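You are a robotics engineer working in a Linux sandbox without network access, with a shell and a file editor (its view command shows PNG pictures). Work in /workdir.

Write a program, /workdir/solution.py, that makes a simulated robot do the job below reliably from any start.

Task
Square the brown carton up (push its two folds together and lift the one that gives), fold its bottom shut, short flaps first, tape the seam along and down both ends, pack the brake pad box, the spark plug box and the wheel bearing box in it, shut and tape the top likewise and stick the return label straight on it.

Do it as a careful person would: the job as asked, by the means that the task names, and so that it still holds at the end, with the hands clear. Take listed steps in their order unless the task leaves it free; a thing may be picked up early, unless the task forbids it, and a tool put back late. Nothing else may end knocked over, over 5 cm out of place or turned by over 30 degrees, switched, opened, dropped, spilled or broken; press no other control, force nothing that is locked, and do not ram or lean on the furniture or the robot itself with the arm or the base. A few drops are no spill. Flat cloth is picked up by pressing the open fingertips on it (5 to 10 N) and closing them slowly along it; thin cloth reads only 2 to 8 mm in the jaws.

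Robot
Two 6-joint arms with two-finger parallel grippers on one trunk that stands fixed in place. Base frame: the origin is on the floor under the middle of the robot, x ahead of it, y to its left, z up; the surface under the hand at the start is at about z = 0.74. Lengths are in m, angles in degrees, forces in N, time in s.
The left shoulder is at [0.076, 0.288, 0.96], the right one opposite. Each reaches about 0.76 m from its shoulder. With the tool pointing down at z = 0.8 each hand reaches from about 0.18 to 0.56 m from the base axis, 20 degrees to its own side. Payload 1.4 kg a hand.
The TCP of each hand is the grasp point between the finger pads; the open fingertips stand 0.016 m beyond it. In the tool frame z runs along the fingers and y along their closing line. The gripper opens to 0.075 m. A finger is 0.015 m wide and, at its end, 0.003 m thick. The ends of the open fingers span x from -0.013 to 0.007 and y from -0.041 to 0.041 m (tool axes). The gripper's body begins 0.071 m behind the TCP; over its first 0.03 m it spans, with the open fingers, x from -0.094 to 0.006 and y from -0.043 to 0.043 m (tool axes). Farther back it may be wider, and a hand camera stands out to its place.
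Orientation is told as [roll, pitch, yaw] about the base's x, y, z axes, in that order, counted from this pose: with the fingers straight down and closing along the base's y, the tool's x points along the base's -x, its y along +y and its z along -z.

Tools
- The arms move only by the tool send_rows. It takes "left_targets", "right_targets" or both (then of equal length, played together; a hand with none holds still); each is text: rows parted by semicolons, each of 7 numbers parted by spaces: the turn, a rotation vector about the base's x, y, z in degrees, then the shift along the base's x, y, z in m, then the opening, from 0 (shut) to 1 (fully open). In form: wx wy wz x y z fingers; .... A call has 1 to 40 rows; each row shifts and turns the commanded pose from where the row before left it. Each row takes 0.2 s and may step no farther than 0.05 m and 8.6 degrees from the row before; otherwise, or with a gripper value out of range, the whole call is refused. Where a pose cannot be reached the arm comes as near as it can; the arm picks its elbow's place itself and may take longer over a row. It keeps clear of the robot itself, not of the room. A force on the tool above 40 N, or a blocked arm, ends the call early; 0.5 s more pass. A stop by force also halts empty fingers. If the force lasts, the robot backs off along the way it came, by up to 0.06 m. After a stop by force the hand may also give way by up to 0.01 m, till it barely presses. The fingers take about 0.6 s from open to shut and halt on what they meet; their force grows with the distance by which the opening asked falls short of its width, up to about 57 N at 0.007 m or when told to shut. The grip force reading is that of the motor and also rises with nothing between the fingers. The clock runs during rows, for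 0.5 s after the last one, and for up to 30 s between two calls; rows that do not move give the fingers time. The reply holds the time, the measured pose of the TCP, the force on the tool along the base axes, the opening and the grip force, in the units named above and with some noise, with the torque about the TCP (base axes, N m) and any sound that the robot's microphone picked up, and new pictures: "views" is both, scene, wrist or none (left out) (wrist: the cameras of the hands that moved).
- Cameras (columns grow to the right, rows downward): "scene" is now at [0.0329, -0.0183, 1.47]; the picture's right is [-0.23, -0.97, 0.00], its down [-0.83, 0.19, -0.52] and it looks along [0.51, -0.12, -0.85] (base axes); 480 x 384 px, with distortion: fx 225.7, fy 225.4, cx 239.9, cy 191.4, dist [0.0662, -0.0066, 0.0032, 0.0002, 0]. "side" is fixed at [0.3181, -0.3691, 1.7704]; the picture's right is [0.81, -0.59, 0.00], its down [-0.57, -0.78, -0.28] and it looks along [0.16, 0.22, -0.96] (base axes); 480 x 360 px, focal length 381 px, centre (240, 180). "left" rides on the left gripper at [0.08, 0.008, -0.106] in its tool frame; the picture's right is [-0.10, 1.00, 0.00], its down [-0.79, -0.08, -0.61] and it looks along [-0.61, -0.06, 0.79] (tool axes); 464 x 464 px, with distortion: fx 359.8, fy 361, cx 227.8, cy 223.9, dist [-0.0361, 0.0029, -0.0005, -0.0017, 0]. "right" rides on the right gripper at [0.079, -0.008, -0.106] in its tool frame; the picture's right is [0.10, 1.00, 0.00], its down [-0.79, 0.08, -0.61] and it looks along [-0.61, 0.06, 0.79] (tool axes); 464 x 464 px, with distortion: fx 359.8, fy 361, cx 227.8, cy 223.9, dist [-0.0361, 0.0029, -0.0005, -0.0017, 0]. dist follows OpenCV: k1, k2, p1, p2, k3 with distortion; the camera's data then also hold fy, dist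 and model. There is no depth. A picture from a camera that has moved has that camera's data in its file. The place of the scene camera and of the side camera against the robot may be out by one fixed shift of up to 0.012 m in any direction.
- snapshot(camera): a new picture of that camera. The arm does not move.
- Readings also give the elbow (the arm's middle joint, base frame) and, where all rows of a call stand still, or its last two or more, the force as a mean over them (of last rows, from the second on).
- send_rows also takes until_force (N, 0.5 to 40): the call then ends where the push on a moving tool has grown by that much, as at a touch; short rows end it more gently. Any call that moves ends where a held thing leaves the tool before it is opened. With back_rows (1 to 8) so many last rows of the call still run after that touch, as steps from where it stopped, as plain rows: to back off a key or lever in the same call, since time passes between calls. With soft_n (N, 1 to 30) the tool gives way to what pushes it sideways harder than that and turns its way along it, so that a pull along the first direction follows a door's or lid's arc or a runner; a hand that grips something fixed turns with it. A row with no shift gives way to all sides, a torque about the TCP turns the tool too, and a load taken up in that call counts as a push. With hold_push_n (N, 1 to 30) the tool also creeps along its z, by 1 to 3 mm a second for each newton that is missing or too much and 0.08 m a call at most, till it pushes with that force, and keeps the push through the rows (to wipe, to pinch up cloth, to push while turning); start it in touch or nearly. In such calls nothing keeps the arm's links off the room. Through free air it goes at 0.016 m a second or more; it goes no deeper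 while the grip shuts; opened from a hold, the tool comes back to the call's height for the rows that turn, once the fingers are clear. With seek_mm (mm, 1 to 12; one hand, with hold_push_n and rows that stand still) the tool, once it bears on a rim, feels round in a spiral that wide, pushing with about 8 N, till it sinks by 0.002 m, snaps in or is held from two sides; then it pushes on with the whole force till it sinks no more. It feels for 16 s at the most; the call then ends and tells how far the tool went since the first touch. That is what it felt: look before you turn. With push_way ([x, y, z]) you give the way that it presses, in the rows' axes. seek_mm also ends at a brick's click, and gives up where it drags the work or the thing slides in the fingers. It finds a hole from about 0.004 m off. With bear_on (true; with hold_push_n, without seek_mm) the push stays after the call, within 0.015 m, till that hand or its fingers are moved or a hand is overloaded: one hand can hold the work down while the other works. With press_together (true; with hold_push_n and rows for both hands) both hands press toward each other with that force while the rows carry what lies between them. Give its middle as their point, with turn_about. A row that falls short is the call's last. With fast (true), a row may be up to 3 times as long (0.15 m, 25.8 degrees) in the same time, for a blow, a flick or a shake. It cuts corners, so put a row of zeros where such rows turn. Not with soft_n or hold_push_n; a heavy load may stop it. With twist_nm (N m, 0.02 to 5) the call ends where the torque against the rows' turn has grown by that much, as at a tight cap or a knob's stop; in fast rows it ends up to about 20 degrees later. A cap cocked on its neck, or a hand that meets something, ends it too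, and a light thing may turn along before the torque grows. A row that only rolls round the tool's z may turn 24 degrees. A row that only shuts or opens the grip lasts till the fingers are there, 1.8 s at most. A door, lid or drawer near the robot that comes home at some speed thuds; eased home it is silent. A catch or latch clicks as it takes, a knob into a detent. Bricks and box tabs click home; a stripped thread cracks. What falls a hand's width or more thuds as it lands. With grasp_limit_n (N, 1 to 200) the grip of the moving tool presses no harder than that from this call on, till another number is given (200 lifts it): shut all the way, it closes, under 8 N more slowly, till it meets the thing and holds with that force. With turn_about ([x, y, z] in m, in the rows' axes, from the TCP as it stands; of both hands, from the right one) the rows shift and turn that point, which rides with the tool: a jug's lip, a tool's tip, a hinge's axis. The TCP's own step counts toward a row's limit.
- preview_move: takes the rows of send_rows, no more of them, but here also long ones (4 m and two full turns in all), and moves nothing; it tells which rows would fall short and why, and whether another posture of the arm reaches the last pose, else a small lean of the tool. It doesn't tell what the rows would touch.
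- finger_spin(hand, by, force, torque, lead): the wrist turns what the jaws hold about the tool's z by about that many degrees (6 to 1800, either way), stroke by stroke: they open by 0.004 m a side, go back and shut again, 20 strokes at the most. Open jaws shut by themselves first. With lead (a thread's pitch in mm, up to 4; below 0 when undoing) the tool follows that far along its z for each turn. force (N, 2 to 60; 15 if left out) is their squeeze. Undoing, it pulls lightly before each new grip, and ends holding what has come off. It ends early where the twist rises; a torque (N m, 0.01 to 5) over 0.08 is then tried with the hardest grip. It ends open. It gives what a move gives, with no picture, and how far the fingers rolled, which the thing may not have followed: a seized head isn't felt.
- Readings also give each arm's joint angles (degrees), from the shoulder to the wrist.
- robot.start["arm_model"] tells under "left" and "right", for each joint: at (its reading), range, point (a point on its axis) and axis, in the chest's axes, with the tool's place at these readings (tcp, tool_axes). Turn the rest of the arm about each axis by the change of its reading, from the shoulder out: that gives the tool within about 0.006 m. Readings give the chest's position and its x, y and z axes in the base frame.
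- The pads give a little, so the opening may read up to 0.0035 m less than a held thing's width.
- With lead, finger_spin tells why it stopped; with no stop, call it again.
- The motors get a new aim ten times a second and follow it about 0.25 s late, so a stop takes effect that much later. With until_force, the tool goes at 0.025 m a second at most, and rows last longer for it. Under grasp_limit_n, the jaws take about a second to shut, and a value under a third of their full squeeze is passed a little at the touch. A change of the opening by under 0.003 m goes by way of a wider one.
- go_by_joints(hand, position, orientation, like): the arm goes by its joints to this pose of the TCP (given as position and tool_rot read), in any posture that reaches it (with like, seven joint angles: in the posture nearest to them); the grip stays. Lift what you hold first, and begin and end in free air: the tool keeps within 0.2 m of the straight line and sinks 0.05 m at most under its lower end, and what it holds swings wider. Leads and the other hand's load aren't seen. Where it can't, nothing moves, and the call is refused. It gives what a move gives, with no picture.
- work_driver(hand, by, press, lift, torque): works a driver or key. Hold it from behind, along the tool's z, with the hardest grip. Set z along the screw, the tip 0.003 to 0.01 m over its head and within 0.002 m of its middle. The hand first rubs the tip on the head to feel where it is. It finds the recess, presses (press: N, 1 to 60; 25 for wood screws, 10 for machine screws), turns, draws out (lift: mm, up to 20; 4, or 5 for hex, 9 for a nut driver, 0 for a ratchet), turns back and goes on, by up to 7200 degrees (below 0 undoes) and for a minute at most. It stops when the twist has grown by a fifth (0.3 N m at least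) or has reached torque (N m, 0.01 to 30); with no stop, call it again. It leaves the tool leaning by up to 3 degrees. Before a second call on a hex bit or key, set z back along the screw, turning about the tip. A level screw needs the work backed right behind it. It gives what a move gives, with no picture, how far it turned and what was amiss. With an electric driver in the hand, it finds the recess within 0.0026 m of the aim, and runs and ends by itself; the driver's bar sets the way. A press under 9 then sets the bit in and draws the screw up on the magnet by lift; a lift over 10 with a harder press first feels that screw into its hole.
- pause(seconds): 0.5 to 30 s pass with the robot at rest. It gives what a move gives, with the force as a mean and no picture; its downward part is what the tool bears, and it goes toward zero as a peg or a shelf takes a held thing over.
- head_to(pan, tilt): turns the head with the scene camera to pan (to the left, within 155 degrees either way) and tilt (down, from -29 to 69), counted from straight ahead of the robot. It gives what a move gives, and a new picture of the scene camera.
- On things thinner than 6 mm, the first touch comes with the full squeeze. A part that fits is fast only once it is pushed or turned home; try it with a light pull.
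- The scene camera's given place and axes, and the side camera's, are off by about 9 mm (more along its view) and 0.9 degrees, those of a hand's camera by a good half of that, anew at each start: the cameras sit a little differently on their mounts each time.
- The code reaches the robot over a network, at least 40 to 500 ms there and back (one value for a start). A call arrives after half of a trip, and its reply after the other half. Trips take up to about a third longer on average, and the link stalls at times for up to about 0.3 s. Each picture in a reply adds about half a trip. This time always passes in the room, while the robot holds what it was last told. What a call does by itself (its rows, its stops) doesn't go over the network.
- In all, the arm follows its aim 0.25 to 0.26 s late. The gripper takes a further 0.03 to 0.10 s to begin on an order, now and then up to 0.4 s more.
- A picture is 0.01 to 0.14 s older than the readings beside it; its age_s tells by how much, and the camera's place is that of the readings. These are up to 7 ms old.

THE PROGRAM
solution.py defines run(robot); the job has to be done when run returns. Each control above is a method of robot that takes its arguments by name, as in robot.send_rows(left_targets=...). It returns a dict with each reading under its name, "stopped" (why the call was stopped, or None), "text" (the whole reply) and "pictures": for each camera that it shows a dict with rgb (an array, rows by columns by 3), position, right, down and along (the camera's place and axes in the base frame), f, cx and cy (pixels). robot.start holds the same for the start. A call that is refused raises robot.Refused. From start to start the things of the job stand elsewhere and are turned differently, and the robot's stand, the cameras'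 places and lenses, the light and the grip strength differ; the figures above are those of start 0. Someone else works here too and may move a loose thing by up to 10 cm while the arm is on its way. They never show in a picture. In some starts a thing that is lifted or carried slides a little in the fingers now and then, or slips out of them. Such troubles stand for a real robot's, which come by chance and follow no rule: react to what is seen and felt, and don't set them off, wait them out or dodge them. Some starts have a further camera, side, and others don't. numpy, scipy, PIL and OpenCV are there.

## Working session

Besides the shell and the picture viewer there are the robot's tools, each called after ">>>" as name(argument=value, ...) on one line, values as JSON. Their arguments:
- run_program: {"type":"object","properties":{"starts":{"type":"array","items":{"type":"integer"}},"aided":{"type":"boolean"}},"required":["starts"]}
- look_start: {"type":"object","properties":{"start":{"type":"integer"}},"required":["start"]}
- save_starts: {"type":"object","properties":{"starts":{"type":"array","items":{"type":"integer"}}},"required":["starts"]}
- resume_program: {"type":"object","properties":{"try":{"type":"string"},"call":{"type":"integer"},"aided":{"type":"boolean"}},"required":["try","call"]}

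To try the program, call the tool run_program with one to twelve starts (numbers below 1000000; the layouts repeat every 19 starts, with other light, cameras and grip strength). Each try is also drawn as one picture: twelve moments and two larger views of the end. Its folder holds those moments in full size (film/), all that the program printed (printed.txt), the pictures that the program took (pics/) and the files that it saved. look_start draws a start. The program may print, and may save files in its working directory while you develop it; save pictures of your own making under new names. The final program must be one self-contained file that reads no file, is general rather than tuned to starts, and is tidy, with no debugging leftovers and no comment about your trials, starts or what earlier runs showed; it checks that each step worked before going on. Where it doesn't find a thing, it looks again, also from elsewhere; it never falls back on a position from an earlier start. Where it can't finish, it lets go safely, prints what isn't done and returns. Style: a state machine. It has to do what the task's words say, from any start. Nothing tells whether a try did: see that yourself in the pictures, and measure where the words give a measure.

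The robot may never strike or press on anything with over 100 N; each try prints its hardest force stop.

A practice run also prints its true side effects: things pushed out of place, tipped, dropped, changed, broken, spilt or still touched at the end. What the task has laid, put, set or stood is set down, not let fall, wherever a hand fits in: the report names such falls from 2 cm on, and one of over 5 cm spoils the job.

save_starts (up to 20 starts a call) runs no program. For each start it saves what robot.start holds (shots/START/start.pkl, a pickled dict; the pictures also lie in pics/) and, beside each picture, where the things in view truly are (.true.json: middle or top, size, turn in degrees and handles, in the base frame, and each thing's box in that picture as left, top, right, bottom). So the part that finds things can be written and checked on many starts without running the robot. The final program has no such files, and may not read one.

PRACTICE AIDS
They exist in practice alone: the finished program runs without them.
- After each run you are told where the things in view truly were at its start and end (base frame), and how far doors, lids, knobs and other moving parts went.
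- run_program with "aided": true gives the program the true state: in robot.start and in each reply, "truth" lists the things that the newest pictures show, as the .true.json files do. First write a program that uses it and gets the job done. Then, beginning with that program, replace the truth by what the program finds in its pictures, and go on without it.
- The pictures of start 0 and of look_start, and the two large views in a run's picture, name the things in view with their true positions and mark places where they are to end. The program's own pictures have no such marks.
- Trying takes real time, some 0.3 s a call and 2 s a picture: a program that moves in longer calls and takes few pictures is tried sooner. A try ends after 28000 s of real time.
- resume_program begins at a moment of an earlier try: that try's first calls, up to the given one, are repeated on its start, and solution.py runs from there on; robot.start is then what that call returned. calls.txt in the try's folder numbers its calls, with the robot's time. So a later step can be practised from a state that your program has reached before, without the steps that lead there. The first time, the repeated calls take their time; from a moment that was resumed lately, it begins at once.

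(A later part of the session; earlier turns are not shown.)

```bash
cd /workdir; cat src/d_eyes.py
```

```text
# ---------------------------------------------------------------- finding things

GAZE = (-15, 55)
FINGER_ENDS = np.array([(0.0052, side * 0.0392, TIP) for side in (1, -1)])
JOINT_DOUBT, JOINT_PLAY = np.radians((0.7, 0.8, 0.8, 1.5, 1.5, 3.0)), np.radians([0.25] * 6)
HAND_CAMERA_DOUBT, HEAD_CAMERA_DOUBT = (0.005, 0.005, 0.01, 0.5, 0.5, 0.5), (0.008, 0.008, 0.012, 0.8, 0.8, 0.8)


class Unseen(Trouble):
    """A thing was not found in the pictures."""


def offset_pose(x):
    return x[:3], turn(x[3:])


def patches(mask, opening=1):
    """The pixels (column, row) of each patch in a mask, the largest patch first."""
    mask = cv2.morphologyEx(mask.astype(np.uint8), cv2.MORPH_OPEN, np.ones((opening,) * 2, np.uint8))
    count, labels, stats, _ = cv2.connectedComponentsWithStats(mask)
    return [np.argwhere(labels == n)[:, ::-1].astype(float) for n in 1 + np.argsort(-stats[1:, 4])[:12]]


def moved_blank(blank, x):
    middle = blank_block(blank).centre * (1, 1, 0)
    return Blank(middle + vec(x[0], x[1], 0) + yawed(x[2]) @ (blank.fold - middle), yawed(x[2]) @ blank.axes, blank.angle + sum(x[3:]))


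class Eyes:
    """Takes pictures with calibrated cameras and finds the things of the job in them."""

    def __init__(self, body):
        self.body, self.gaze, self.table = body, None, None
        self.mounts = {camera: np.zeros(6) for camera in ('scene', *HANDS)}

    def look(self, camera='scene', screens=(), gaze=GAZE):
        body = self.body
        if camera == 'scene' and gaze != self.gaze:
            body.call('head_to', pan=gaze[0], tilt=gaze[1])
            self.gaze = gaze
        view = View(body.call('snapshot', camera=camera)['pictures'][camera])
        view.camera, view.given = camera, view.pose
        if camera in HANDS:
            view.angles = body.arms[camera].angles(*body.read_pose(camera))[0]
            view.drive = np.tanh((body.arms[camera].angles(*body.aim[camera])[0] - body.arms[camera].errors - view.angles) / 0.005)
            view.given = compose(invert(body.read_pose(camera)), view.pose)
        self.mount(view, self.mounts[camera], body.arms[camera].errors if camera in HANDS else None)
        for h in HANDS:
            cover = np.vstack([hand_spheres(body.width(h) / 0.075), body.load[h][:0 if h == camera else None]])
            centres, radii = body.arms[h].spheres(body.arms[h].angles(*body.pose(h))[0], cover)
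            spheres = np.c_[centres, radii + 0.003]
            view.spheres = np.vstack([view.spheres, spheres[np.linalg.norm(centres - view.pose[0], axis=1) > radii + 0.065]])
        view.screens = [DECK, *screens]
        return view

    def mount(self, view, offset, errors=None):
        """Set a view's pose for this offset of its camera and these errors of its arm's joints."""
        view.pose = compose(view.given, offset_pose(offset))
        if errors is not None:
            view.pose = compose(self.body.arms[view.camera].chain(view.angles + errors)[:2], view.pose)

    def aims(self, h, targets, distance, blocks, opening=1.0):
        """Free tool poses with which the hand's camera has one of the targets that far away, above its fingers."""
        R = np.repeat(leanings(range(0, 76, 15), range(-180, 180, 30), range(-180, 180, 30)), len(targets), 0)
        sight = R @ unit(vec(-0.45, 0, 0.9))
        p = np.tile(targets, (len(R) // len(targets), 1)) - distance * sight - R @ vec(0.08, 0, -0.106)
        free = self.body.worth(h, p[:, None], R[:, None], [blocks], opening, margin=0.03, touching=False) > 0.7
        return p[free], R[free], sight[free]

    def calibration_poses(self, h, blank, blocks, count=8):
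        """Poses that show two or more corners of the flat carton and differ much in each joint."""
        block = blank_block(blank)
        corners = block.centre + (np.array([(i, j, 0) for i in (1, -1) for j in (1, -1)]) * block.half) @ block.axes.T
        p, R, sight = self.aims(h, np.vstack([block.centre, (corners + 2 * block.centre) / 3]), 0.39, blocks)
        seen = np.einsum('nij,nci->ncj', R @ turn(-38 * Y), corners - (p + R @ vec(0.08, 0, -0.106))[:, None])
        down, across = -seen[..., 0] / seen[..., 2], seen[..., 1] / seen[..., 2]
        good = (((np.abs(across) < 0.54) & (down > -0.54) & (down < 0.2)).sum(1) >= 2) & (sight[:, 2] < -0.6)
        q = self.body.arms[h].angles(p, R)[0]
        good &= (q[:, 1] > -0.4) & (np.abs(q[:, 0]) < 1.35)
        p, R, q = p[good], R[good], q[good] * (2, 1.5, 1.5, 1, 1, 0.6)
        apart, chosen = np.linalg.norm(q - q.mean(0), axis=1), []
        for _ in range(min(count, len(q))):
            chosen.append(np.argmax(apart))
            apart = np.minimum(apart if len(chosen) > 1 else np.inf, np.linalg.norm(q - q[chosen[-1]], axis=1))
        return [(p[k], R[k], 1.0) for k in sorted(chosen, key=lambda k: q[k, 5])]

    def place_view(self, view, plates, spread, reaches):
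        """Move a view's camera till the flat carton fits. Returns the offset of the camera, and the share that fits."""
        pose = view.pose

        def build(x):
            view.pose = compose(pose, offset_pose(x))
            return plates

        x, share = fit(view, view.colour('card'), build, spread, reaches, 1.0)
        build(x)
        return x, share

    def calibrate(self, views, scene, blank):
        """Find the errors of the joints and of the cameras' mounts from views of the flat carton.

        Each arm has six numbers for its camera, six for its joints' errors and six for their play.
        """
        plates = blank_plates(blank)
        views = [view for view in views if self.place_view(view, plates, [0.015] * 3 + [3] * 3, (70, 45, 25, 12, 6, 3))[1] > 0.6]
        edges, ends = [view.edges(view.colour('card'), plates, 3)[0] for view in views], []
        for h in HANDS:
            own = [view for view in views if view.camera == h]
            if len(own) < 5:
                raise Unseen('the %s camera does not see the flat carton' % h)
            self.mount(own[0], self.mounts[h], np.zeros(6))
            ends += [(own[0], k, fingertip(own, pixel)) for k, pixel in enumerate(own[0].project(self.finger_ends(own[0], np.zeros(6))))]
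        spread = np.r_[0.02, 0.02, 2, 0.5, 2 * [*HAND_CAMERA_DOUBT, *JOINT_DOUBT, *JOINT_PLAY]]

        def residuals(x):
            parts, errors = dict(zip(HANDS, x[4:].reshape(2, 3, 6))), {}
            for view in views:
                offset, error, play = parts[view.camera]
                errors[view] = error + play * view.drive
                self.mount(view, offset, errors[view])
            plates = blank_plates(moved_blank(blank, x[:4]))
            return np.concatenate([softened(view.misses(plates, found), 8) for view, found in zip(views, edges)] + [x / spread]
                                  + [(view.project(self.finger_ends(view, errors[view])[k]) - pixel) / 1.5 for view, k, pixel in ends if pixel is not None])

        x = least_squares(residuals, 0 * spread, x_scale=spread, max_nfev=15, ftol=1e-3).x
        for h, (offset, error, _) in zip(HANDS, x[4:].reshape(2, 3, 6)):
            self.mounts[h] = offset
            self.body.calibrate(h, error)
        self.mount(scene, np.zeros(6))
        self.mounts['scene'], share = self.place_view(scene, blank_plates(moved_blank(blank, x[:4])), HEAD_CAMERA_DOUBT, (10, 5, 2))
        print('   calibrated', len(views), round(share, 2), (8 * residuals(x)[:-48].std()).round(1), sum(e[2] is None for e in ends))  # DEV
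        if share < 0.6:
            raise Unseen('the cameras do not agree')

    def finger_ends(self, view, errors):
        p, R = self.body.arms[view.camera].chain(view.angles + errors)[:2]
        return p + FINGER_ENDS @ R.T

    # ------------------------------------------------------------ things on the table

    def find_table(self, view):
        """Note the corners of what is seen of the table."""
        pixels = np.vstack([patch for patch in patches(view.colour('table') > 0.5, 3) if len(patch) > 300] or [np.zeros((0, 2))])
        if len(pixels) < 2000:
            raise Unseen('the table is not seen')
        self.table = cv2.convexHull(view.on_level(pixels, TABLE)[:, :2].astype(np.float32))

    def within_table(self, points):
        """How far inside the table's edge each point lies."""
        return np.array([cv2.pointPolygonTest(self.table, (float(x), float(y)), True) for x, y in np.reshape(points, (-1, 3))[:, :2]])

    def spots(self, view, mask, height, opening=1):
        """The patches of a mask that lie on the table, as points at that height above it."""
        found = [view.on_level(patch, TABLE + height) for patch in patches(mask & ~view.hidden(), opening)]
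        return [points for points in found if self.within_table(points.mean(0))[0] > -0.03]

    def match(self, view, image, blocks_at, pose, reach, turns, slack=0.0015):
        """The pose near a given one at which some blocks cover a patch in the image, and how well they do."""
        worth, x = view.search(image, lambda x: blocks_at(nudged(pose, x)), reach, turns)
        pose, scale = nudged(pose, x), view.focal[0] / np.linalg.norm(pose[0] - view.pose[0])
        x, share = fit(view, image, lambda x: blocks_at(nudged(pose, x)), (0.01, 0.01, 8),
                       [max(2, scale * k) for k in (0.012, 0.006, 0.003)], max(0.8, slack * scale))
        return nudged(pose, x), share

    def stand(self, view):
        image = view.colour('white')
        for points in self.spots(view, image > 0.5, 0.13, 3):
            if len(points) > 400:
                pose, share = self.match(view, image, lambda pose: [sheet_on(standing(STAND, pose))], (points.mean(0), np.eye(3)), 0.12, range(-20, 21, 5), 0.006)
                if share > 0.4:
                    return sheet_on(standing(STAND, pose), 0.12)
        raise Unseen('the leaflet is not seen')

    def feeder(self, view):
        """The feeder is the dark thing on the table; the label on it tells its pose."""
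        image = cv2.morphologyEx(view.colour('white'), cv2.MORPH_CLOSE, np.ones((3, 3)))
        for points in self.spots(view, cv2.dilate(view.colour('dark'), np.ones((3, 3))) > 0.5, 0.06, 3):
            if len(points) > 60 and self.within_table(points.mean(0))[0] > 0.03:
                pose, share = self.match(view, image, lambda pose: [label_on(standing(FEEDER, pose))], (points.mean(0), np.eye(3)), 0.05, range(-70, 71, 7))
                if share > 0.5:
                    return standing(FEEDER, pose)
        raise Unseen('the label feeder is not seen')

    def gun(self, view):
        """The tape gun, lying on either side."""
        image, found = view.colour('red'), []
        for points in self.spots(view, image > 0.5, 0.04, 2)[:2]:
            for axes in (np.eye(3), turn(180 * X)):
                found.append(self.match(view, image, gun_red_parts, (points.mean(0) * (1, 1, 0) + (TABLE + 0.029) * Z, axes), 0.15, range(0, 360, 6)))
        gun, share = max(found, key=lambda match: match[1], default=(None, 0))
        if share < 0.7:
            raise Unseen('the tape gun is not seen')
        return gun

    def box(self, view, name):
        """A box is what is not table and lies nearer to its own colour than to that of the other boxes."""
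        far = {other: cv2.distanceTransform(np.uint8(cv2.erode(view.colour(other), np.ones((2, 2))) < 0.5), cv2.DIST_L2, 3) for other in BOXES}
        image = (1 - view.colour('table')) * (far[name] <= np.min(list(far.values()), axis=0))
        for points in self.spots(view, view.colour(name) > 0.5, 0.015)[:3]:
            pose, share = self.match(view, image, lambda pose: [standing(BOXES[name], pose)], (points.mean(0), np.eye(3)), 0.035, range(-90, 90, 9), 0.003)
            if share > 0.4:
                return standing(BOXES[name], pose)
        raise Unseen('the %s box is not seen' % name)

    def flat_blank(self, view):
        """The flat carton, wherever it lies. The slots between its flaps tell left from right."""
        image = view.colour('card') * ramp(view.colour('warm'), 0.3, 0.2)
        for points in self.spots(view, image > 0.9, 0, 3)[:1]:
            blank_at = lambda pose: Blank((pose[0] + pose[1][:, 0] * (LENGTH + WIDTH) / 2) * (1, 1, 0) + TABLE * Z, pose[1], 0.0)
            pose, share = self.match(view, image, lambda pose: blank_plates(blank_at(pose)), (points.mean(0), np.eye(3)), 0.08, range(0, 180, 6), 0.006)
            blanks = [blank_at((pose[0], yawed(half_turn) @ pose[1])) for half_turn in (0, 180)]
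            slots = np.array([[(-WIDTH + dx, side * y, 0.008) for side in (1, -1) for y in np.linspace(0.065, 0.125, 8)] for dx in (-0.004, 0, 0.004)])
            if share > 0.5:
                return min(blanks, key=lambda blank: view.sample(view.rgb[..., 0], view.project(blank.fold + slots @ blank.axes.T)).min(0).mean())
        raise Unseen('the flat carton is not seen')

    def has_left(self, view, blocks):
        """Whether the table shows where these blocks should be."""
        inside = cv2.erode(view.silhouette(blocks), np.ones((5, 5))) > 0
        return inside.any() and (view.colour('table')[inside] > 0.7).mean() > 0.04

    # ------------------------------------------------------------ close looks

    def close_by(self, view, image, blocks_at, pose, name):
        """A thing's pose as a hand's camera sees it. Its size in the picture counts half toward its height."""
        pose = self.match(view, image, blocks_at, pose, 0.035, range(-12, 13, 6), 0.002)[0]

        def moved(x):
            return pose[0] + x[:3], yawed(x[3]) @ pose[1]

        x, share = fit(view, image, lambda x: blocks_at(moved(x)), (0.006, 0.006, 0.005, 3), (10, 6, 3), 1.8)
        print('   close', name, round(share, 2), round(x[2], 3))  # DEV
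        if share < 0.5:
            raise Unseen('the %s is not where it was' % name)
        return moved(x * (0.5, 0.5, 0.5, 1))

    def box_close_by(self, view, name, box):
        return Block(*self.close_by(view, 1 - view.colour('table'), lambda pose: [Block(*pose, box.half)], box[:2], name + ' box'), box.half)

    def gun_close_by(self, view, gun):
        return self.close_by(view, view.colour('red'), gun_red_parts, gun, 'tape gun')

    def label_close_by(self, view, feeder):
        image = cv2.morphologyEx(view.colour('white'), cv2.MORPH_CLOSE, np.ones((7, 7)))
        return Block(*self.close_by(view, image, lambda pose: [Block(*pose, LABEL)], label_on(feeder)[:2], 'label'), LABEL)

    def gun_in_hand(self, view, grasp):
        """The grasp as the hand's camera shows it: the gun may slide along its handle and pivot between the pads."""
        hand = self.body.pose('right')

        def slid(x):
            return grasp[0] + vec(x[0], 0, x[1]), turn(vec(0, x[2], x[3])) @ grasp[1]

        def blocks(x):
            gun = compose(hand, invert(slid(x)))
            return [gun_handle(gun)] + disc(*gun, 0.0525, 0.0245, 24)

        x, share = fit(view, view.colour('gun'), blocks, (0.01, 0.003, 5, 3), (80, 40, 16, 6), 2)
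        print('   in hand', x, round(share, 2))  # DEV
        if share < 0.5:
            raise Unseen('the tape gun has moved in the hand')
        return slid(x)

    # ------------------------------------------------------------ the carton

    def taped(self, view, carton, points):
        """The share of these points on the carton that are of a warmer colour than the card beside them, of those in sight."""
        beside = np.vstack([points + side * 0.05 * carton.axes[:, 1] for side in (1, -1)])
        points, beside = (spots[view.sees(spots, [carton.trunk()])] for spots in (points, beside))
        if min(len(points), len(beside)) < 5:
            raise Unseen('the tape is out of sight')
        tape, card = (view.sample(view.colour('warm'), view.project(spots)) for spots in (points, beside))
        return (tape > np.median(card) + 0.04).mean()

    def label_on_carton(self, view, carton, lane):
        image = cv2.morphologyEx(view.colour('white'), cv2.MORPH_CLOSE, np.ones((3, 3)))
        pose, share = self.match(view, image, lambda pose: [Block(*pose, LABEL)], (carton.at(0, lane, HEIGHT / 2 + CARD), carton.axes), 0.07, range(-40, 41, 5))
        if share < 0.6:
            raise Unseen('the label is not seen on the carton')
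        return Block(*pose, LABEL)

    def card(self, view):
        """The colour of card, but not where the other things are."""
        return view.colour('card') * (1 - view.colour('red'))

    def blank(self, view, guess):
        """The carton before it is square, near a guess or else at any angle of its walls."""
        image, middle, found = self.card(view), blank_block(guess).centre * (1, 1, 0), []
        for angle in (guess.angle, 0, 20, 45, 70, 90, 115, 140):
            blank = guess._replace(fold=guess.fold + middle - blank_block(guess._replace(angle=angle)).centre * (1, 1, 0), angle=angle)
            blank = moved_blank(blank, view.search(image, lambda x: blank_plates(moved_blank(blank, x)), 0.15, range(-30, 31, 6))[1])
            x, share = fit(view, image, lambda x: blank_plates(moved_blank(blank, x)), (0.01, 0.01, 8, 15), (6, 4, 2))
            found.append((share, moved_blank(blank, x)))
            if share > 0.85:
                break
        share, blank = max(found, key=lambda match: match[0])
        if share < 0.6:
            raise Unseen('the carton is not seen')
        return blank._replace(angle=max(blank.angle, 0.0))

    def flap_angles(self, view, image, carton, shear):
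        """The flaps' angles that best explain where there is card and how it is shaded."""
        pixels = np.argwhere(cv2.dilate(view.silhouette(Carton(carton.centre, carton.axes, [-15] * 4, carton.legs).blocks()), np.ones((3, 3))) & ~view.hidden())
        is_card, light = image[tuple(pixels.T)], np.log(view.rgb[tuple(pixels.T)].sum(-1) + 30)
        origin, rays = view.pose[0], view.rays(pixels[:, ::-1].astype(float))

        def cast(block):
            depth = pierced(origin, rays, [block])
            spot = (origin + np.minimum(depth, 9)[:, None] * rays - block.centre) @ block.axes / block.half
            face = np.argmax(np.abs(spot), axis=1)
            return depth, block.axes.T[face] * np.sign(spot[np.arange(len(face)), face])[:, None]

        def nearest(a, b):
            front = a[0] < b[0]
            return np.where(front, a[0], b[0]), np.where(front[:, None], a[1], b[1])

        def cost(depth, normal):
            seen = np.isfinite(depth)
            both = seen & (is_card > 0.5)
            rise = (origin[2] + depth[both] * rays[both, 2] - carton.at(0, 0, HEIGHT / 2)[2])[:, None]
            terms = np.c_[np.ones(both.sum()), normal[both], normal[both, 2:] * np.minimum(rise, 0), np.minimum(rise, 0)]
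            weights = np.linalg.solve(terms.T @ terms + 1e-3 * np.eye(6), terms.T @ light[both])
            return (np.abs(is_card - seen).sum() + np.minimum(((terms @ weights - light[both]) / 0.4) ** 2, 1).sum()) / len(seen)

        def flap(i, angle):
            return cast(Carton(carton.centre, carton.axes, [angle] * 4).plates(shear)[i])

        flaps = list(carton.flaps)
        body = reduce(nearest, map(cast, carton.plates(shear)[4:] + [standing(vec(LENGTH, WIDTH, CARD) / 2, (carton.centre, carton.axes))]))
        for i in (2, 3, 0, 1):
            if i < 2 and min(flaps[2:]) > 35:
                break
            rest = reduce(nearest, [flap(k, flaps[k]) for k in range(4) if k != i], body)
            angles = np.arange(-12, 105 if i < 2 else 65, 4.0)
            flaps[i] = float(min(angles, key=lambda a: cost(*nearest(rest, flap(i, a))) + 0.008 * min(abs(a - carton.flaps[i]) / 30, 1)))
        return flaps

    def carton(self, view, guess, reach=0.15):
        """The squared carton near a guess, and the share of its outline that fits."""
        image, found = self.card(view), []
        loose = guess.axes[2, 2] > 0.5 and min(guess.flaps) < 90
        spread = np.r_[0.012, 0.012, 10, 12 if guess.legs and max(guess.flaps) < 60 else 2, [4] * 4 if loose else []]

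        def varied(carton, x):
            return Carton(*nudged((carton.centre, carton.axes), x), np.add(carton.flaps, x[4:] if len(x) > 4 else 0), carton.legs)

        def refined(carton, shear, reaches):
            x, share = fit(view, image, lambda x: varied(carton, x).plates(shear + x[3]), spread, reaches)
            return varied(carton, x), shear + x[3], share

        near = varied(guess, view.search(image, lambda x: varied(guess, x).blocks(), reach, (-20, 0, 20))[1] * (1, 1, 0))
        for degrees in (0, 12, -12, 24, -24, 40, -40):
            found.append(refined(varied(near, view.search(image, lambda x: varied(near, x).blocks(), 0.03, [degrees])[1]), 0, (6, 4, 2)))
            if found[-1][2] > 0.85:
                break
        carton, shear, share = max(found, key=lambda match: match[2])
        if loose:
            carton.flaps = self.flap_angles(view, image, carton, shear)
            carton, shear, share = refined(carton, shear, (3, 2))
        return carton, share
```

```bash
cd /workdir; cat src/d_view.py; cat dev/rp.py dev/tl.py dev/jhook.py dev/hook.py | head -220
```

```text
# ---------------------------------------------------------------- pictures

def cube_edges(count):
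    """Points along the edges of the cube from -1 to 1, and the axis along which each edge runs."""
    steps = np.linspace(-1, 1, 2 * count + 1)[1::2]
    points = [np.roll((t, a, b), k) for k in range(3) for a in (1, -1) for b in (1, -1) for t in steps]
    return np.array(points), np.repeat(np.eye(3, dtype=bool), 4 * count, axis=0)


CUBE, CUBE_RUN = cube_edges(14)
TEAL = np.float32([100, 141, 137])
Contour = namedtuple('Contour', 'owner local pixel normal rim')
Contour.__doc__ = """Points on the visible edges of blocks; normals point outward, and on the rim the background lies beyond."""


def pierced(origin, rays, blocks):
    """How far each ray runs, in its own lengths, before it meets one of the blocks."""
    first = np.full(len(rays), np.inf)
    for block in blocks:
        way = rays @ block.axes + 1e-12
        middle, half = (block.centre - origin) @ block.axes / way, block.half / np.abs(way)
        near, far = (middle - half).max(-1), (middle + half).min(-1)
        first = np.where((near < far) & (near > 0), np.minimum(first, near), first)
    return first


def on_blocks(blocks, owner, local):
    centres, axes, halves = (np.array(part)[owner] for part in zip(*blocks))
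    return centres + np.einsum('nij,nj->ni', axes, local * halves)


class View:
    """A picture, its camera's pose (axes: right, down, along), and what stood in the way when it was taken."""

    def __init__(self, picture):
        rgb = np.asarray(picture['rgb'], np.float32)
        r, g, b = np.moveaxis(rgb / (rgb.sum(-1, keepdims=True) + 30), -1, 0)
        table = (g - r > 0.06) & (np.abs(g - b) < 0.04)
        self.rgb = rgb * (TEAL / np.median(rgb[table], axis=0) if table.mean() > 0.02 else 1)
        self.focal, self.middle = vec(picture['f'], picture.get('fy', picture['f'])), vec(picture['cx'], picture['cy'])
        self.lens = np.array(picture.get('dist', [0] * 5), float)
        axes = np.array([picture[k] for k in ('right', 'down', 'along')], float).T
        self.pose = np.array(picture['position'], float), Rotation.from_matrix(axes).as_matrix()
        self.spheres, self.screens = np.zeros((0, 4)), []

    def project(self, points):
        v = (points - self.pose[0]) @ self.pose[1]
        x, y = (np.clip(v[..., k] / np.maximum(v[..., 2], 1e-3), -2, 2) for k in (0, 1))
        r, k = x * x + y * y, self.lens
        gain = 1 + r * (k[0] + r * (k[1] + r * k[4]))
        return np.stack([x * gain + 2 * k[2] * x * y + k[3] * (r + 2 * x * x),
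                         y * gain + 2 * k[3] * x * y + k[2] * (r + 2 * y * y)], -1) * self.focal + self.middle

    def rays(self, pixels):
        flat = cv2.undistortPoints(((pixels - self.middle) / self.focal).reshape(-1, 1, 2), np.eye(3), self.lens)
        return np.c_[flat[:, 0], np.ones(len(flat))] @ self.pose[1].T

    def on_level(self, pixels, z):
        rays = self.rays(np.asarray(pixels, float))
        return self.pose[0] + rays * (z - self.pose[0][2]) / rays[:, 2:]

    def sample(self, image, pixels):
        flat = pixels.reshape(-1, pixels.shape[-2], 2).astype(np.float32)
        values = cv2.remap(image, flat[..., 0], flat[..., 1], cv2.INTER_LINEAR, borderMode=cv2.BORDER_REPLICATE)
        return values.reshape(pixels.shape[:-1] + image.shape[2:])

    def sees(self, points, blocks=()):
        """Whether points lie in the picture, and behind neither the arms, the screens nor these blocks."""
        rays, pixels = points - self.pose[0], self.project(points)
        far = np.linalg.norm(rays, axis=1)
        seen = (np.abs(pixels - self.middle) < self.middle - 4).all(1) & (rays @ self.pose[1][:, 2] > 0.5 * far)
        seen &= pierced(self.pose[0], rays, [*blocks, *self.screens]) > 1 - 0.002 / far
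        offsets = self.spheres[:, :3] - self.pose[0]
        depth = (rays / far[:, None]) @ offsets.T
        behind_sphere = ((offsets ** 2).sum(1) - depth ** 2 < self.spheres[:, 3] ** 2) & (depth > 0) & (depth < far[:, None] + self.spheres[:, 3])
        return seen & ~behind_sphere.any(1)

    def contour(self, blocks, screens=()):
        owner, local, run = [], [], []
        for n, block in enumerate(blocks):
            facing = (CUBE * ((self.pose[0] - block.centre) @ block.axes) > block.half) & ~CUBE_RUN
            keep = (facing.sum(1) == 1) & (CUBE_RUN @ block.half > 0.006)
            owner += [n] * keep.sum()
            local.append(CUBE[keep])
            run.append(CUBE_RUN[keep] @ block.axes.T)
        owner, local, run = np.array(owner, int), np.vstack(local), np.vstack(run)
        points = on_blocks(blocks, owner, local)
        pixel = self.project(points)
        normal = unit(self.project(points + 0.001 * run) - pixel + 1e-9)[:, ::-1] * (1, -1)
        normal *= np.sign((normal * (pixel - self.project(on_blocks(blocks, owner, 0.9 * local)))).sum(1))[:, None]
        rim = np.isinf(pierced(self.pose[0], self.rays(pixel + 2.5 * normal), blocks))
        seen = self.sees(points, [*blocks, *screens])
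        return Contour(*(part[seen] for part in (owner, local, pixel, normal, rim)))

    def drops(self, image, contour, reach):
        """For each point of a contour: how far along its normal the image falls most steeply, and by how much."""
        offsets = np.arange(-reach - 2.5, reach + 2.6, 0.5)
        profile = self.sample(image, contour.pixel[:, None] + offsets[:, None] * contour.normal[:, None])
        fall, offsets = profile[:, :-4] - profile[:, 4:], offsets[2:-2]
        best = 3 + np.argmax((fall * (1 - 0.4 * (offsets / (reach + 1)) ** 2))[:, 3:-3], axis=1)
        around = np.take_along_axis(fall, best[:, None] + np.arange(-3, 4), 1)
        weight = np.maximum(around - 0.5 * around[:, 3:4], 0) + 1e-6
        return offsets[best] + 0.5 * (weight @ np.arange(-3, 4)) / weight.sum(1), around[:, 3]

    def edges(self, image, blocks, reach):
        """The rim of the blocks, moved onto the edges that lie within reach of it in the image, and how many points it had."""
        contour = self.contour(blocks)
        contour = Contour(*(part[contour.rim] for part in contour))
        if not len(contour.rim):
            return contour, 0
        offset, fall = self.drops(image, contour, reach)
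        found = contour._replace(pixel=contour.pixel + offset[:, None] * contour.normal)
        return Contour(*(part[fall > 0.2] for part in found)), len(fall)

    def misses(self, blocks, edges):
        """By how many pixels the blocks miss these edges."""
        return ((self.project(on_blocks(blocks, edges.owner, edges.local)) - edges.pixel) * edges.normal).sum(1)

    def silhouette(self, blocks):
        mask = np.zeros(self.rgb.shape[:2], np.uint8)
        for block in blocks:
            pixels = self.project(block.centre + (np.sign(CUBE) * block.half) @ block.axes.T)
            cv2.fillConvexPoly(mask, cv2.convexHull(np.round(pixels * 16).astype(np.int32)), 1, shift=4)
        return mask

    def colour(self, name):
        """From 0 to 1, how much each pixel has the colour of that thing. The table serves as the measure of light."""
        r, g, b = np.moveaxis(self.rgb / (self.rgb.sum(-1, keepdims=True) + 30), -1, 0)
        return {'table': lambda: ramp(g - r, 0.04, 0.07) * ramp(np.abs(g - b - 0.01), 0.06, 0.035),
                'card': lambda: ramp(r - b, -0.06, 0.11),
                'warm': lambda: ramp(r - b, 0, 1),
                'red': lambda: ramp(r - 2 * g + b, 0.02, 0.2),
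                'gun': lambda: ramp(r - g, 0.03, 0.14),
                'brake': lambda: ramp(np.minimum(g - b, g - r), 0.04, 0.08),
                'spark': lambda: ramp(np.minimum(g - b - 0.06, 0.35 - 2 * (r - g)), 0.07, 0.15),
                'bearing': lambda: ramp(b - g, 0.02, 0.08),
                'white': lambda: ramp(self.rgb.min(-1), 100, 145) * ramp(np.abs(r - b), 0.09, 0.05),
                'dark': lambda: ramp(self.rgb.max(-1), 105, 80) * ramp(g - r, 0.07, 0.04)}[name]()

    def search(self, image, place, reach, turns):
        """The best match of the blocks place(x) to a patch in the image, over shifts within reach and these turns: its worth and x."""
        hidden, found = self.hidden(), []
        for degrees in turns:
            blocks = place(vec(0, 0, degrees))
            inside = self.silhouette(blocks)
            left, top, width, height = cv2.boundingRect(inside)
            if width < 3 or height < 3:
                continue
            centre = np.mean([block.centre for block in blocks], axis=0)
            scale = self.focal[0] / np.linalg.norm(centre - self.pose[0])
            rim, far = int(0.012 * scale) + 1, int(reach * scale) + 1
            inside = np.pad(inside[top:top + height, left:left + width], rim).astype(np.float32)
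            around = cv2.dilate(inside, np.ones((2 * rim + 1,) * 2)) - inside
            patch = np.pad(np.where(hidden, np.float32(0.5), image), far + rim, constant_values=0.5)
            patch = patch[top:top + height + 2 * (far + rim), left:left + width + 2 * (far + rim)]
            _, worth, _, spot = cv2.minMaxLoc(cv2.matchTemplate(patch, inside / inside.sum() - around / around.sum(), cv2.TM_CCORR))
            shift = self.on_level([self.project(centre) + spot - far], centre[2])[0] - centre
            found.append((worth, vec(shift[0], shift[1], degrees)))
        return max(found, key=lambda match: match[0], default=(0.0, np.zeros(3)))

    def hidden(self):
        """The pixels that the arms and the screens cover."""
        mask = self.silhouette(self.screens)
        for *centre, radius in self.spheres:
            depth = (centre - self.pose[0]) @ self.pose[1][:, 2]
            if depth > radius + 0.03:
                cv2.circle(mask, tuple(self.project(centre).astype(int).tolist()), int(self.focal[0] * radius / depth), 1, -1)
        return mask > 0


def ramp(values, low, high):
    return np.clip((values - low) / (high - low), 0, 1)


def softened(misses, tolerance):
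    """Residuals that count less and less beyond the tolerance."""
    return np.sign(misses) * np.sqrt(np.log1p((misses / tolerance) ** 2))


def fit(view, image, build, spread, reaches, slack=0.8):
    """The parameters x that lay the rim of the blocks build(x) on the edges in the image, and the share of it that then fits.

    spread holds how far each parameter is expected to lie from zero. build may also move the view.
    """
    x, spread = np.zeros(len(spread)), np.array(spread, float)
    for reach in reaches:
        edges, total = view.edges(image, build(x), reach)
        if len(edges.rim) < 10:
            return x * 0, 0.0
        x = least_squares(lambda x: np.r_[softened(view.misses(build(x), edges), max(slack, reach / 4)) / 2, x / spread],
                          x, x_scale=spread, max_nfev=8, ftol=1e-3).x
    return x, (np.abs(view.misses(build(x), edges)) < 2 * slack).sum() / total


def fingertip(views, expected):
    """The pixel of a fingertip's end, from pictures that a hand's camera took of different backgrounds."""
    left, top = np.round(expected).astype(int) - 45
    window = np.percentile([view.rgb[top:top + 100, left:left + 90].max(-1) for view in views], 75, axis=0)
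    window = cv2.resize(window, None, fx=4, fy=4, interpolation=cv2.INTER_LINEAR)
    count, labels, stats, _ = cv2.connectedComponentsWithStats((window < 0.62 * np.median(window[:120])).astype(np.uint8))
    fingers = [n for n in range(1, count) if stats[n, 1] > 0 and stats[n, 1] + stats[n, 3] == len(window) and stats[n, 4] > 1000]
    if not fingers:
        return None
    rows, columns = np.nonzero(labels == max(fingers, key=lambda n: stats[n, 3]))
    return vec(columns[rows < rows.min() + 10].mean(), rows.min()) / 4 - 0.4 + (left, top)
# replay helper: job state of a run at call n, with eyes that replay its pictures
exec(open('/workdir/dev/eb.py').read()); exec(open('/workdir/src/e_job.py').read())
_j=open('/workdir/dev/jhook.py').read(); exec(_j[_j.index('def thaw'):_j.index('def run(')])
def job_at(t,n):
    M=[m for m in pickle.load(open(rd(t)+'/marks.pkl','rb')) if m['n']<=n][-1]
    E=eyes(t); J=Job(E.body,E); J.__dict__.update(thaw(M['job'])); E.mounts=thaw(M['mounts']); E.gaze=GAZE
    E.table=None if M['table'] is None else np.float32(M['table']); E.body.load={h:v.reshape(-1,4) for h,v in thaw(M['load']).items()}
    for h in HANDS: E.body.arms[h].calibrate(np.array(M['errors'][h]))
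    E.body.n=n; E.body.reading=log(t)[n]['r']; E.body.aim={h:(np.array(log(t)[n]['state'][h][0]),tool(*log(t)[n]['state'][h][1])) for h in HANDS}; E.body.opening={h:log(t)[n]['state'][h][2] for h in HANDS}
    return J,E
# tl.py TRY a b : fingertips in the carton's frame (mm), forces, and leads
import sys
exec(open('/workdir/dev/rp.py').read())
t,a,b=sys.argv[1],int(sys.argv[2]),int(sys.argv[3]); J,E=job_at(t,a); B=E.body; K=J.carton; L=log(t)
I=lambda v:' '.join('%4d'%round(x) for x in v)
for n in range(a,b+1):
    if n not in L: continue
    e=L[n]; B.reading=e['r']; o=[]
    if e['name']!='send_rows': print(n,e['name']); continue
    for h in HANDS:
        c,ax=(K.at(0,0,HEIGHT/2),K.axes) if K else (0*Z,np.eye(3))
        o.append('%s %s F %s'%(h[0],I(1e3*ax.T@(B.tip(h)-c)),I(ax.T@B.force(h))))
    T={x['name']:x for x in e['r'].get('truth') or []}
    print(n,' | '.join(o),(e['r']['stopped'] or '')[:40],' '.join(re.findall(r'heard:(.*)',e['r']['text'])))
import base64, traceback
DRY='dry' in sys.argv[0]
def freeze(o):
    if isinstance(o,Carton): return ('$C',o.centre.tolist(),o.axes.tolist(),[float(v) for v in o.flaps],o.legs)
    if isinstance(o,np.ndarray): return ('$A',o.tolist())
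    if hasattr(o,'_fields'): return ('$N',type(o).__name__,[freeze(v) for v in o])
    if isinstance(o,dict): return {k:freeze(v) for k,v in o.items()}
    if isinstance(o,(list,tuple)): return type(o)(freeze(v) for v in o)
    return o.item() if isinstance(o,np.generic) else o
def thaw(o):
    if isinstance(o,tuple) and o and isinstance(o[0],str) and o[0][:1]=='$':
        return Carton(np.array(o[1]),np.array(o[2]),o[3],o[4]) if o[0]=='$C' else np.array(o[1]) if o[0]=='$A' else globals()[o[1]](*thaw(o[2]))
    if isinstance(o,dict): return {k:thaw(v) for k,v in o.items()}
    if isinstance(o,(list,tuple)): return type(o)(thaw(v) for v in o)
    return o
def run(robot):
    b=Dev(robot,globals().get('STATE')); job=Job(b,Eyes(b)); state='survey'; marks=[]; b.job=job
    if 'JOB' in globals():
        state=JOB['state']; job.__dict__.update(thaw(JOB['job'])); b.load={h:v.reshape(-1,4) for h,v in thaw(JOB['load']).items()}; b.weight={h:(3.6 if h=='right' else 2.0)*(len(b.load[h])>3) for h in HANDS}; job.eyes.gaze=GAZE; job.eyes.mounts=thaw(JOB['mounts']); job.eyes.table=np.float32(JOB['table']); [b.arms[h].calibrate(np.array(JOB['errors'][h])) for h in HANDS]; b.random=np.random.default_rng(JOB['n']); job.places or not job.work_x or job.plan_places()
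    try:
        for _ in range(120):
            marks.append(dict(n=b.n,state=state,job=freeze({k:v for k,v in job.__dict__.items() if k not in('body','eyes','failures','visits')}),load=freeze(b.load),mounts=freeze(job.eyes.mounts),table=None if job.eyes.table is None else job.eyes.table.tolist(),errors={h:b.arms[h].errors.tolist() for h in HANDS}))
            if len(marks)<2 or marks[-2]['state']!=state: print('##',b.n,state)
            if state in STOP or not hasattr(job,state) or sum(m['state']==state for m in marks[-9:])>7 or job.visits['recover']>globals().get('MAXREC',4): break
            state=job.step(state)
    finally: b.flush(); pickle.dump(marks,open('marks.pkl','wb'))
if DRY: Body.lags=lambda *a: False

NAMES={'stand':('leaflet',90),'feeder':('label feeder',90),'spark':('spark plug box',180),'brake':('brake pad box',180),'bearing':('wheel bearing box',90)}
def versus(job):
    T={**{t['name']:t for t in job.body.robot.start.get('truth') or []},**job.body.truth()}; out=[]
    L=[(n,b.centre,heading(b.axes[:,0]),*NAMES[n]) for n,b in job.things.items() if n!='stand']
    if job.gun: L.append(('gun',job.gun[0]+job.gun[1]@GUN_MIDDLE,heading(job.gun[1][:,0]),'red tape gun',360))
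    if job.blank: L.append(('blank',job.blank.fold-0.12*job.blank.axes[:,0],heading(-job.blank.axes[:,0]),'brown carton',360))
    print('   vs',*['%s %s %.0f'%(n,((c-T[tn]['centre'])[:2]*1000).round().astype(int),wrap(hd-T[tn]['yaw'],per)) for n,c,hd,tn,per in L if tn in T],sep='|')
_sa=Job.see_all
def see_all(s,v): _sa(s,v); s.eyes.mounts['scene'].any() and versus(s)
Job.see_all=see_all

_sc=Job.see_carton
def see_carton(s):
    try: c=_sc(s)
    finally:
        T=s.body.truth(); t=T.get('brown carton',{})
    fl=' '.join('%s %.0f'%(''.join(w[0] for w in n.split()[2:]),t['now']) for n,t in T.items() if 'now' in t and abs(t['now'])>2.5)
    if t: print('   K',s.body.n,(c.centre[:2]*1e3).round().astype(int),round(heading(c.axes[:,0])),np.round(c.flaps).astype(int),'| true',(np.array(t['centre'][:2])*1e3).round().astype(int),round(t['yaw']),fl)
    return c
Job.see_carton=see_carton

_T=Trouble.__init__
def _ti(s,*a):
    Exception.__init__(s,*a); s.where=[f.name+':%d'%f.lineno for f in traceback.extract_stack()[-4:-1]]
Trouble.__init__=_ti
Trouble.__str__=lambda s:'%s %s'%(s.args[0][:150],s.where)

_roll=Job.roll
def roll(s,*a,**k):
    r=_roll(s,*a,**k)
    if globals().get('ROLLS'):
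        g=compose(s.body.pose('right'),invert(s.grasp)); K=s.carton; b=s.body; I=lambda v:' '.join('%d'%round(x) for x in v)
        print(b.n,I(1e3*K.axes.T@(g[0]+g[1]@ROLLER-K.at(0,0,TOP))),'a%.0f'%math.degrees(math.atan2(-g[1][:,0]@K.axes[:,0],-g[1][2,0])),'F',I((K.axes.T@b.force('right'))[[0,2]]),'L',I(K.axes.T@b.force('left')))
    return r
Job.roll=roll
import pickle, sys, time
np.set_printoptions(precision=4,suppress=True,linewidth=200)
A=vec
def R2rpy(R): return Rotation.from_matrix(R@DOWN).as_euler('xyz',degrees=True)
class Dev(Body):
    def __init__(s,robot,state=None):
        if state and 'arm_model' not in robot.start:
            robot.start['arm_model']=ARM
        Body.__init__(s,robot); s.log=[]; s.n=0; s.last=robot.start
        if state:
            s.aim={h:(np.array(state[h][0]),tool(*state[h][1])) for h in HANDS}; s.opening={h:state[h][2] for h in HANDS}; s.n=state['n']
    def state(s):
        d={h:([round(float(v),5) for v in s.aim[h][0]],[round(float(v),3) for v in R2rpy(s.aim[h][1])],float(s.opening[h])) for h in HANDS}; d['n']=s.n
        return d
    def call(s,name,**k):
        if s.log: s.log[-1]['state']=s.state()
        r=Body.call(s,name,**k); s.n+=1; s.last=r
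        if 'heard' in r.get('text',''): print('>%d%s'%(s.n,r['text'].split('heard:')[1].split('\n')[0]),end=' ')
        s.log.append(dict(n=s.n,name=name,state=s.state(),r={k:v for k,v in s.reading.items() if k!='pictures'},pics={c:{a:b for a,b in p.items() if a!='rgb'} for c,p in r['pictures'].items()}))
        for c,p in r['pictures'].items(): cv2.imwrite('c%03d_%s.png'%(s.n,c),np.ascontiguousarray(p['rgb'][:,:,::-1]))
        return r
    def flush(s):
        if s.log: s.log[-1]['state']=s.state()
        pickle.dump(s.log,open('log.pkl','wb'))
    def truth(s): return {t['name']:t for t in s.last.get('truth') or []}
    def rep(s,tag='',cam='scene'):
        for c in cam.split(): s.call('snapshot',camera=c)
        T=s.truth(); c=T.get('brown carton',{})
        print(s.n,tag,'Fl',s.force('left').round(),'Fr',s.force('right').round(),c.get('centre'),c.get('yaw'),c.get('tilt'),'|',' '.join('%s %.0f'%(''.join(w[0] for w in n.split()[2:]),t['now']) for n,t in T.items() if 'now' in t and 'back wall' not in n and abs(t['now'])>2.5))
        for n,t in T.items():
            if ('tape' in n or 'strip' in n) and 'gun' not in n: print(t)
def run(robot):
    b=Dev(robot,globals().get('STATE'))
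    try: exp(b)
    except Trouble as e: print('TROUBLE',b.n,e,[v for k,v in b.last.items() if 'reach' in k])
    finally: b.flush()
def seq(L): return {h:[w[h] for w in L] for h in L[0]}
ARM={'left': {'at': [35.11, 22.28, 0.0, 83.17, 74.2, 90.71, 34.28], 'range': [[-148.0, 173.0], [-88.0, 118.0], [0.0, 0.0], [2.0, 175.0], [-88.0, 88.0], [2.0, 178.0], [-118.0, 118.0]], 'point': [[0.06, 0.3, -0.0409], [0.0763, 0.2885, 0.0], [0.0763, 0.2885, 0.0], [0.1582, 0.2309, 0.2443], [0.3645, 0.0859, 0.2368], [0.3972, 0.0629, 0.1631], [0.3653, 0.0859, 0.1275]], 'axis': [[0.0, 0.0, -1.0], [0.5752, 0.818, 0.0], [0.0, 0.0, 0.0], [0.5752, 0.818, 0.0], [0.5752, 0.818, 0.0], [0.818, -0.5752, 0.006], [-0.012, -0.0068, 0.9999]], 'slides': [False, False, False, False, False, False, False], 'tcp': [0.3229, 0.0874, -0.004], 'tool_axes': [[-0.9998, 0.0145, -0.0119], [0.0144, 0.9999, 0.0069], [0.012, 0.0068, -0.9999]]}, 'right': {'at': [8.15, 2.92, 0.0, 107.4, 69.72, 90.65, 7.78], 'range': [[-148.0, 173.0], [-88.0, 118.0], [0.0, 0.0], [2.0, 175.0], [-88.0, 88.0], [2.0, 178.0], [-118.0, 118.0]], 'point': [[0.06, -0.3, -0.0409], [0.0798, -0.2971, 0.0], [0.0798, -0.2971, 0.0], [0.0931, -0.2952, 0.2637], [0.3412, -0.2597, 0.2348], [0.3802, -0.2541, 0.1608], [0.3412, -0.2601, 0.1255]], 'axis': [[0.0, 0.0, 1.0], [-0.1417, 0.9899, 0.0], [0.0, 0.0, 0.0], [-0.1417, 0.9899, 0.0], [-0.1417, 0.9899, 0.0], [-0.9899, -0.1417, 0.0006], [0.001, -0.0113, -0.9999]], 'slides': [False, False, False, False, False, False, False], 'tcp': [0.2973, -0.2619, -0.0055], 'tool_axes': [[-1.0, -0.0064, -0.0009], [-0.0064, 0.9999, -0.0113], [0.001, -0.0113, -0.9999]]}}
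```

```bash
cd /workdir; for s in 0 2 13; do echo "=== $s"; grep -v miss runs/100_start$s/printed.txt | cut -c1-220 | head -90; done
```

```text
=== 0
## 0 survey
   calibrated 16 1.0 2.5 0
   vs|feeder [-15 -14] -1|spark [-12 -16] 0|brake [ -9 -12] -2|bearing [ -9 -12] -1|gun [-17 -12] 1|blank [-15 -13] -0
## 42 clear
   close brake box 0.92 -0.006
   aside brake [0.34  0.2   0.754] 0.9
   close bearing box 1.0 -0.005
   aside bearing [0.6  0.18 0.75] 0.85
## 85 straighten
   drag [ 0.454 -0.371] 18 -> [ 0.41 -0.31] 18 0.051
   drag [ 0.437 -0.328] 10 -> [ 0.41 -0.31] 10 0.034
## 123 square
Trouble in square: a move was cut short: stopped in row 25 (left hand): the force on the tool passed its limit at 40 N (the readings are from after the stop); the comman ['square:1672', 'follow:2325', 'follow:311'].
## 133 recover
## 140 straighten
## 140 square
## 154 stand_up
   pinch ('left', 3, 30, 0.02, 18) 0.82
   K 167 [ 458 -127] 89 [-1  4  0  6] | true [ 379 -109] -90 rw 86
## 167 fold_short
   pinch ('left', 2, 30, 0.02, 0) 1.0
   K 180 [ 425 -124] 85 [ 0  3 -1  6] | true [ 347 -100] -94 rw 85
   pinch ('left', 2, 30, 0.02, 0) 1.0
   K 193 [ 403 -128] 85 [ 0  3 -1  6] | true [ 325 -103] -95 rw 85
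   K 205 [ 401 -123] 87 [96 99  1  4] | true [ 323 -110] -93 rbf 93
## 205 fold_long
   clasp 1.4 [(array([-0.91, -0.  , -0.42]), 0.65), (array([ 0.91, -0.  , -0.42]), 0.65)] [0. 0. 0.]
   K 217 [ 396 -179] 64 [96 99 -1  6] | true [ 325 -133] -116 rbf 93
Trouble in fold_long: a long flap does not go down ['step:2154', 'fold_long:1767', 'fold:1755'].
## 247 recover
   K 255 [ 368 -172] 56 [104 104  61  14] | true [ 303 -115] -123 rw 90 rbf 93 bbf 10 fbf 54
## 255 fold_long
   clasp 1.4 [(array([-0.84, -0.09, -0.54]), 0.65), (array([ 0.84, -0.  , -0.54]), 0.65)] [0. 0. 0.]
   K 267 [ 392 -179] 64 [104 104  58  14] | true [ 322 -133] -115 rbf 93 fbf 54 bbf 10
   K 291 [ 388 -180] 63 [92 91 58 66] | true [ 320 -132] -116 rbf 93 fbf 54 bbf 48
## 291 take_gun
   clasp 0.8 [(array([-0.91, -0.07, -0.42]), 0.65), (array([ 0.47, -0.57, -0.68]), 0)] [0. 0. 0.]
   K 303 [ 406 -188] 132 [92 91 57 63] | true [ 353 -235] -48 fbf 54 rbf 93
   rest [ 0.45 -0.62  0.77] 34.99999999999999 0.89
   close tape gun 0.95 0.001
   in hand [ 0.0122 -0.0047  0.5858 -0.3419] 0.92
   close tape gun 0.95 0.004
## 329 tape
   in hand [-0.0001 -0.0002  4.8654  0.7409] 0.92
Trouble in tape: no tape comes off the roll ['step:2154', 'tape:1892', 'roll_on_wall:1877'].
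## 358 recover
   in hand [ 0.002   0.0012 -1.2489 -0.3761] 0.7
   K 371 [ 404 -188] 132 [90 90 90 90] | true [ 348 -232] -48 fbf 54 rbf 93
## 371 take_gun
   rest [ 0.45 -0.62  0.77] 34.99999999999999 0.88
   close tape gun 0.96 0.0
   in hand [-0.0076 -0.0051 -5.9982 -0.615 ] 0.95
   close tape gun 0.88 0.004
## 397 tape
   in hand [0.0009 0.0014 4.7896 0.5077] 0.95
Trouble in tape: no tape comes off the roll ['step:2154', 'tape:1892', 'roll_on_wall:1877'].
## 425 recover
   in hand [ 0.0014  0.0006 -2.7669 -0.7768] 0.7
   K 437 [ 404 -187] 131 [90 90 90 90] | true [ 348 -231] -49 fbf 54 rbf 93
## 437 take_gun
=== 2
## 0 survey
   calibrated 16 1.0 1.6 0
   vs|feeder [2 4] 1|spark [4 3] -3|brake [4 2] -0|bearing [6 4] -3|gun [9 9] -0|blank [5 5] 1
## 42 clear
   close spark box 1.0 -0.002
   aside spark [0.46  0.26  0.752] 0.9
Trouble in clear: the spark box is not seen ['clear:1595', 'free_box:1999', 'box:1128'].
## 64 recover
## 70 clear
## 70 straighten
## 70 square
## 86 stand_up
   pinch ('left', 3, 30, 0.02, 18) 0.82
left [0.17 0.55 1.02] [66. -3. 84. 84. -2. -6.] room 19.0 gap 0.171 52 own 0.171
left [ 0.256  -0.2379  0.9193] [-85.  46.  78. -11.  48. -63.] room 32.0 gap 0.012 23 own 0.012
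   K 99 [ 432 -118] 92 [ 1  1 -3  5] | true [ 338 -115] -88 rw 82
## 99 fold_short
   pinch ('left', 2, 30, 0.02, 0) 1.0
   K 112 [ 413 -129] 84 [ 1  1 -6  5] | true [ 321 -112] -96 rw 82
   K 124 [ 412 -128] 84 [96 92 -3  2] | true [ 318 -122] -97 rbf 94
## 124 fold_long
   clasp 1.4 [(array([-0.91, -0.  , -0.42]), 0.65), (array([ 0.91, -0.  , -0.42]), 0.65)] [0. 0. 0.]
   K 136 [ 395 -180] 64 [96 99 -3  2] | true [ 309 -145] -117 rbf 93
   K 160 [ 395 -178] 60 [92 91 50 46] | true [ 313 -142] -119 rbf 94 fbf 54
## 160 take_gun
   clasp 0.8 [(array([-0.91, -0.07, -0.42]), 0.65), (array([ 0.47, -0.57, -0.68]), 0)] [0. 0. 0.]
   K 172 [ 408 -189] 132 [92 91 55 60] | true [ 335 -247] -49 fbf 53 rbf 94
   rest [ 0.45 -0.62  0.77] 34.99999999999999 0.86
   close tape gun 0.95 -0.001
   in hand [-0.0059 -0.0068 -5.6666 -1.3651] 0.92
   close tape gun 1.0 0.004
## 198 tape
   in hand [ 0.0007 -0.0019  4.5664  0.5534] 0.88
>208 rip >212 rip >214 rip    in hand [-0.0006 -0.0019 -0.449  -1.7548] 0.81
>220 rip >221 rip >222 rip >223 rip >224 rip ## 225 tape_end
   pin 1.0 1.0 [ 0.1  -0.06  0.05] [  60.   60. -135.]
   in hand [ 0.0005 -0.0011  0.7223  1.7971] 0.87
>231 rip >234 snap, rip >235 rip    in hand [ 0.0015  0.     -1.1913 -0.6576] 0.83
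>248 snap, rip >251 rip >254 snap    in hand [-0.0059  0.0008 -8.4288  6.9553] 0.39
## 264 check_tape
   K 266 [ 406 -185] 131 [90 90 90 90] | true [ 332 -243] -50 fbf 90
   tape [0.83 0.5  1.  ]
Trouble in check_tape: the tape does not lie all along the seam and down both ends ['run:2267', 'step:2154', 'check_tape:1954'].
## 271 recover
   K 277 [ 406 -185] 131 [90 90 90 90] | true [ 332 -243] -50 fbf 90 rbf 93 rw 88
## 277 take_gun
   close tape gun 1.0 0.004
## 287 tape
   in hand [ 0.0006 -0.0014  5.3068  0.6895] 0.93
>298 rip >299 rip >302 rip    in hand [ 0.0007 -0.0016 -0.9202 -1.7877] 0.86
>309 rip >311 rip >312 rip >313 rip ## 314 tape_end
   pin 1.0 1.0 [ 0.1  -0.06  0.05] [  60.   60. -135.]
   in hand [-0.0005 -0.0016  0.7934  1.5891] 0.9
>320 rip >321 rip >322 rip >323 rip >324 rip >325 rip    in hand [ 0.0015  0.0002 -1.009  -0.6465] 0.83
Trouble in tape_end: the carton gives way to the roller ['step:2154', 'tape_end:1932', 'roll_on_wall:1873'].
## 336 recover
>340 snap    in hand [-0.0053  0.0006 -9.2183  6.6644] 0.41
   K 350 [ 435 -213] 129 [90 90 90 90] | true [ 359 -269] -52 fbf 90
## 350 check_tape
   K 351 [ 435 -214] 129 [90 90 90 90] | true [ 359 -269] -52 fbf 90
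   tape [1.   0.25 1.  ]
Trouble in check_tape: the tape does not lie all along the seam and down both ends ['run:2267', 'step:2154', 'check_tape:1954'].
## 356 recover
   K 362 [ 435 -214] 129 [90 90 90 90] | true [ 359 -269] -52 fbf 90 rbf 93 rw 88
## 362 take_gun
=== 13
## 0 survey
   calibrated 16 1.0 1.8 0
   vs|spark [ 2 -2] -1|brake [9 0] -7|bearing [ 4 -2] 0|gun [-3  8] -1|blank [-2  0] 0
## 42 clear
   close brake box 0.82 -0.006
   aside brake [0.38  0.14  0.754] 0.9
Trouble in clear: the brake box is not seen ['clear:1595', 'free_box:1999', 'box:1128'].
## 64 recover
## 70 clear
   loosen [0.552 0.025 0.766] [-0.03   0.017  0.   ] 0.6950000000000001
Trouble in clear: the spark box is not seen ['clear:1595', 'free_box:1999', 'box:1128'].
## 82 recover
## 88 clear
   close spark box 1.0 -0.004
   aside spark [0.6   0.3   0.751] 0.87
Trouble in clear: the spark box is not seen ['clear:1595', 'free_box:1999', 'box:1128'].
## 109 recover
## 115 clear
## 115 straighten
   drag [ 0.459 -0.257] 9 -> [ 0.446 -0.2  ] 9 0.038
## 132 square
## 148 stand_up
   pinch ('left', 3, 40, 0.02, 18) 0.82
   K 161 [ 480 -115] 93 [ 5  0 -3  7] | true [ 390 -114] -86 
## 161 fold_short
   pinch ('left', 2, 30, 0.02, 0) 1.0
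   K 174 [ 462 -119] 86 [ 8  0 -6  8] | true [ 370 -111] -93 rw 83
   pinch ('left', 2, 30, 0.02, 0) 1.0
   K 187 [ 464 -123] 85 [ 8 -1 -6  8] | true [ 374 -112] -95 rw 83
   pinch ('left', 2, 30, 0.02, 0) 1.0
   K 200 [ 443 -126] 84 [ 5  0 -6  8] | true [ 353 -112] -95 rw 83
   K 212 [ 442 -125] 86 [100 104  -3   6] | true [ 351 -117] -94 rbf 93
## 212 fold_long
   clasp 1.4 [(array([-0.91, -0.07, -0.42]), 0.65), (array([ 0.91, -0.  , -0.42]), 0.65)] [0. 0. 0.]
   K 224 [ 431 -180] 64 [100 104   2   7] | true [ 350 -141] -115 rbf 93
Trouble in fold_long: a long flap does not go down ['step:2154', 'fold_long:1767', 'fold:1755'].
## 254 recover
   K 262 [ 406 -173] 59 [104 100  62  14] | true [ 330 -129] -119 rbf 93
## 262 fold_long
```

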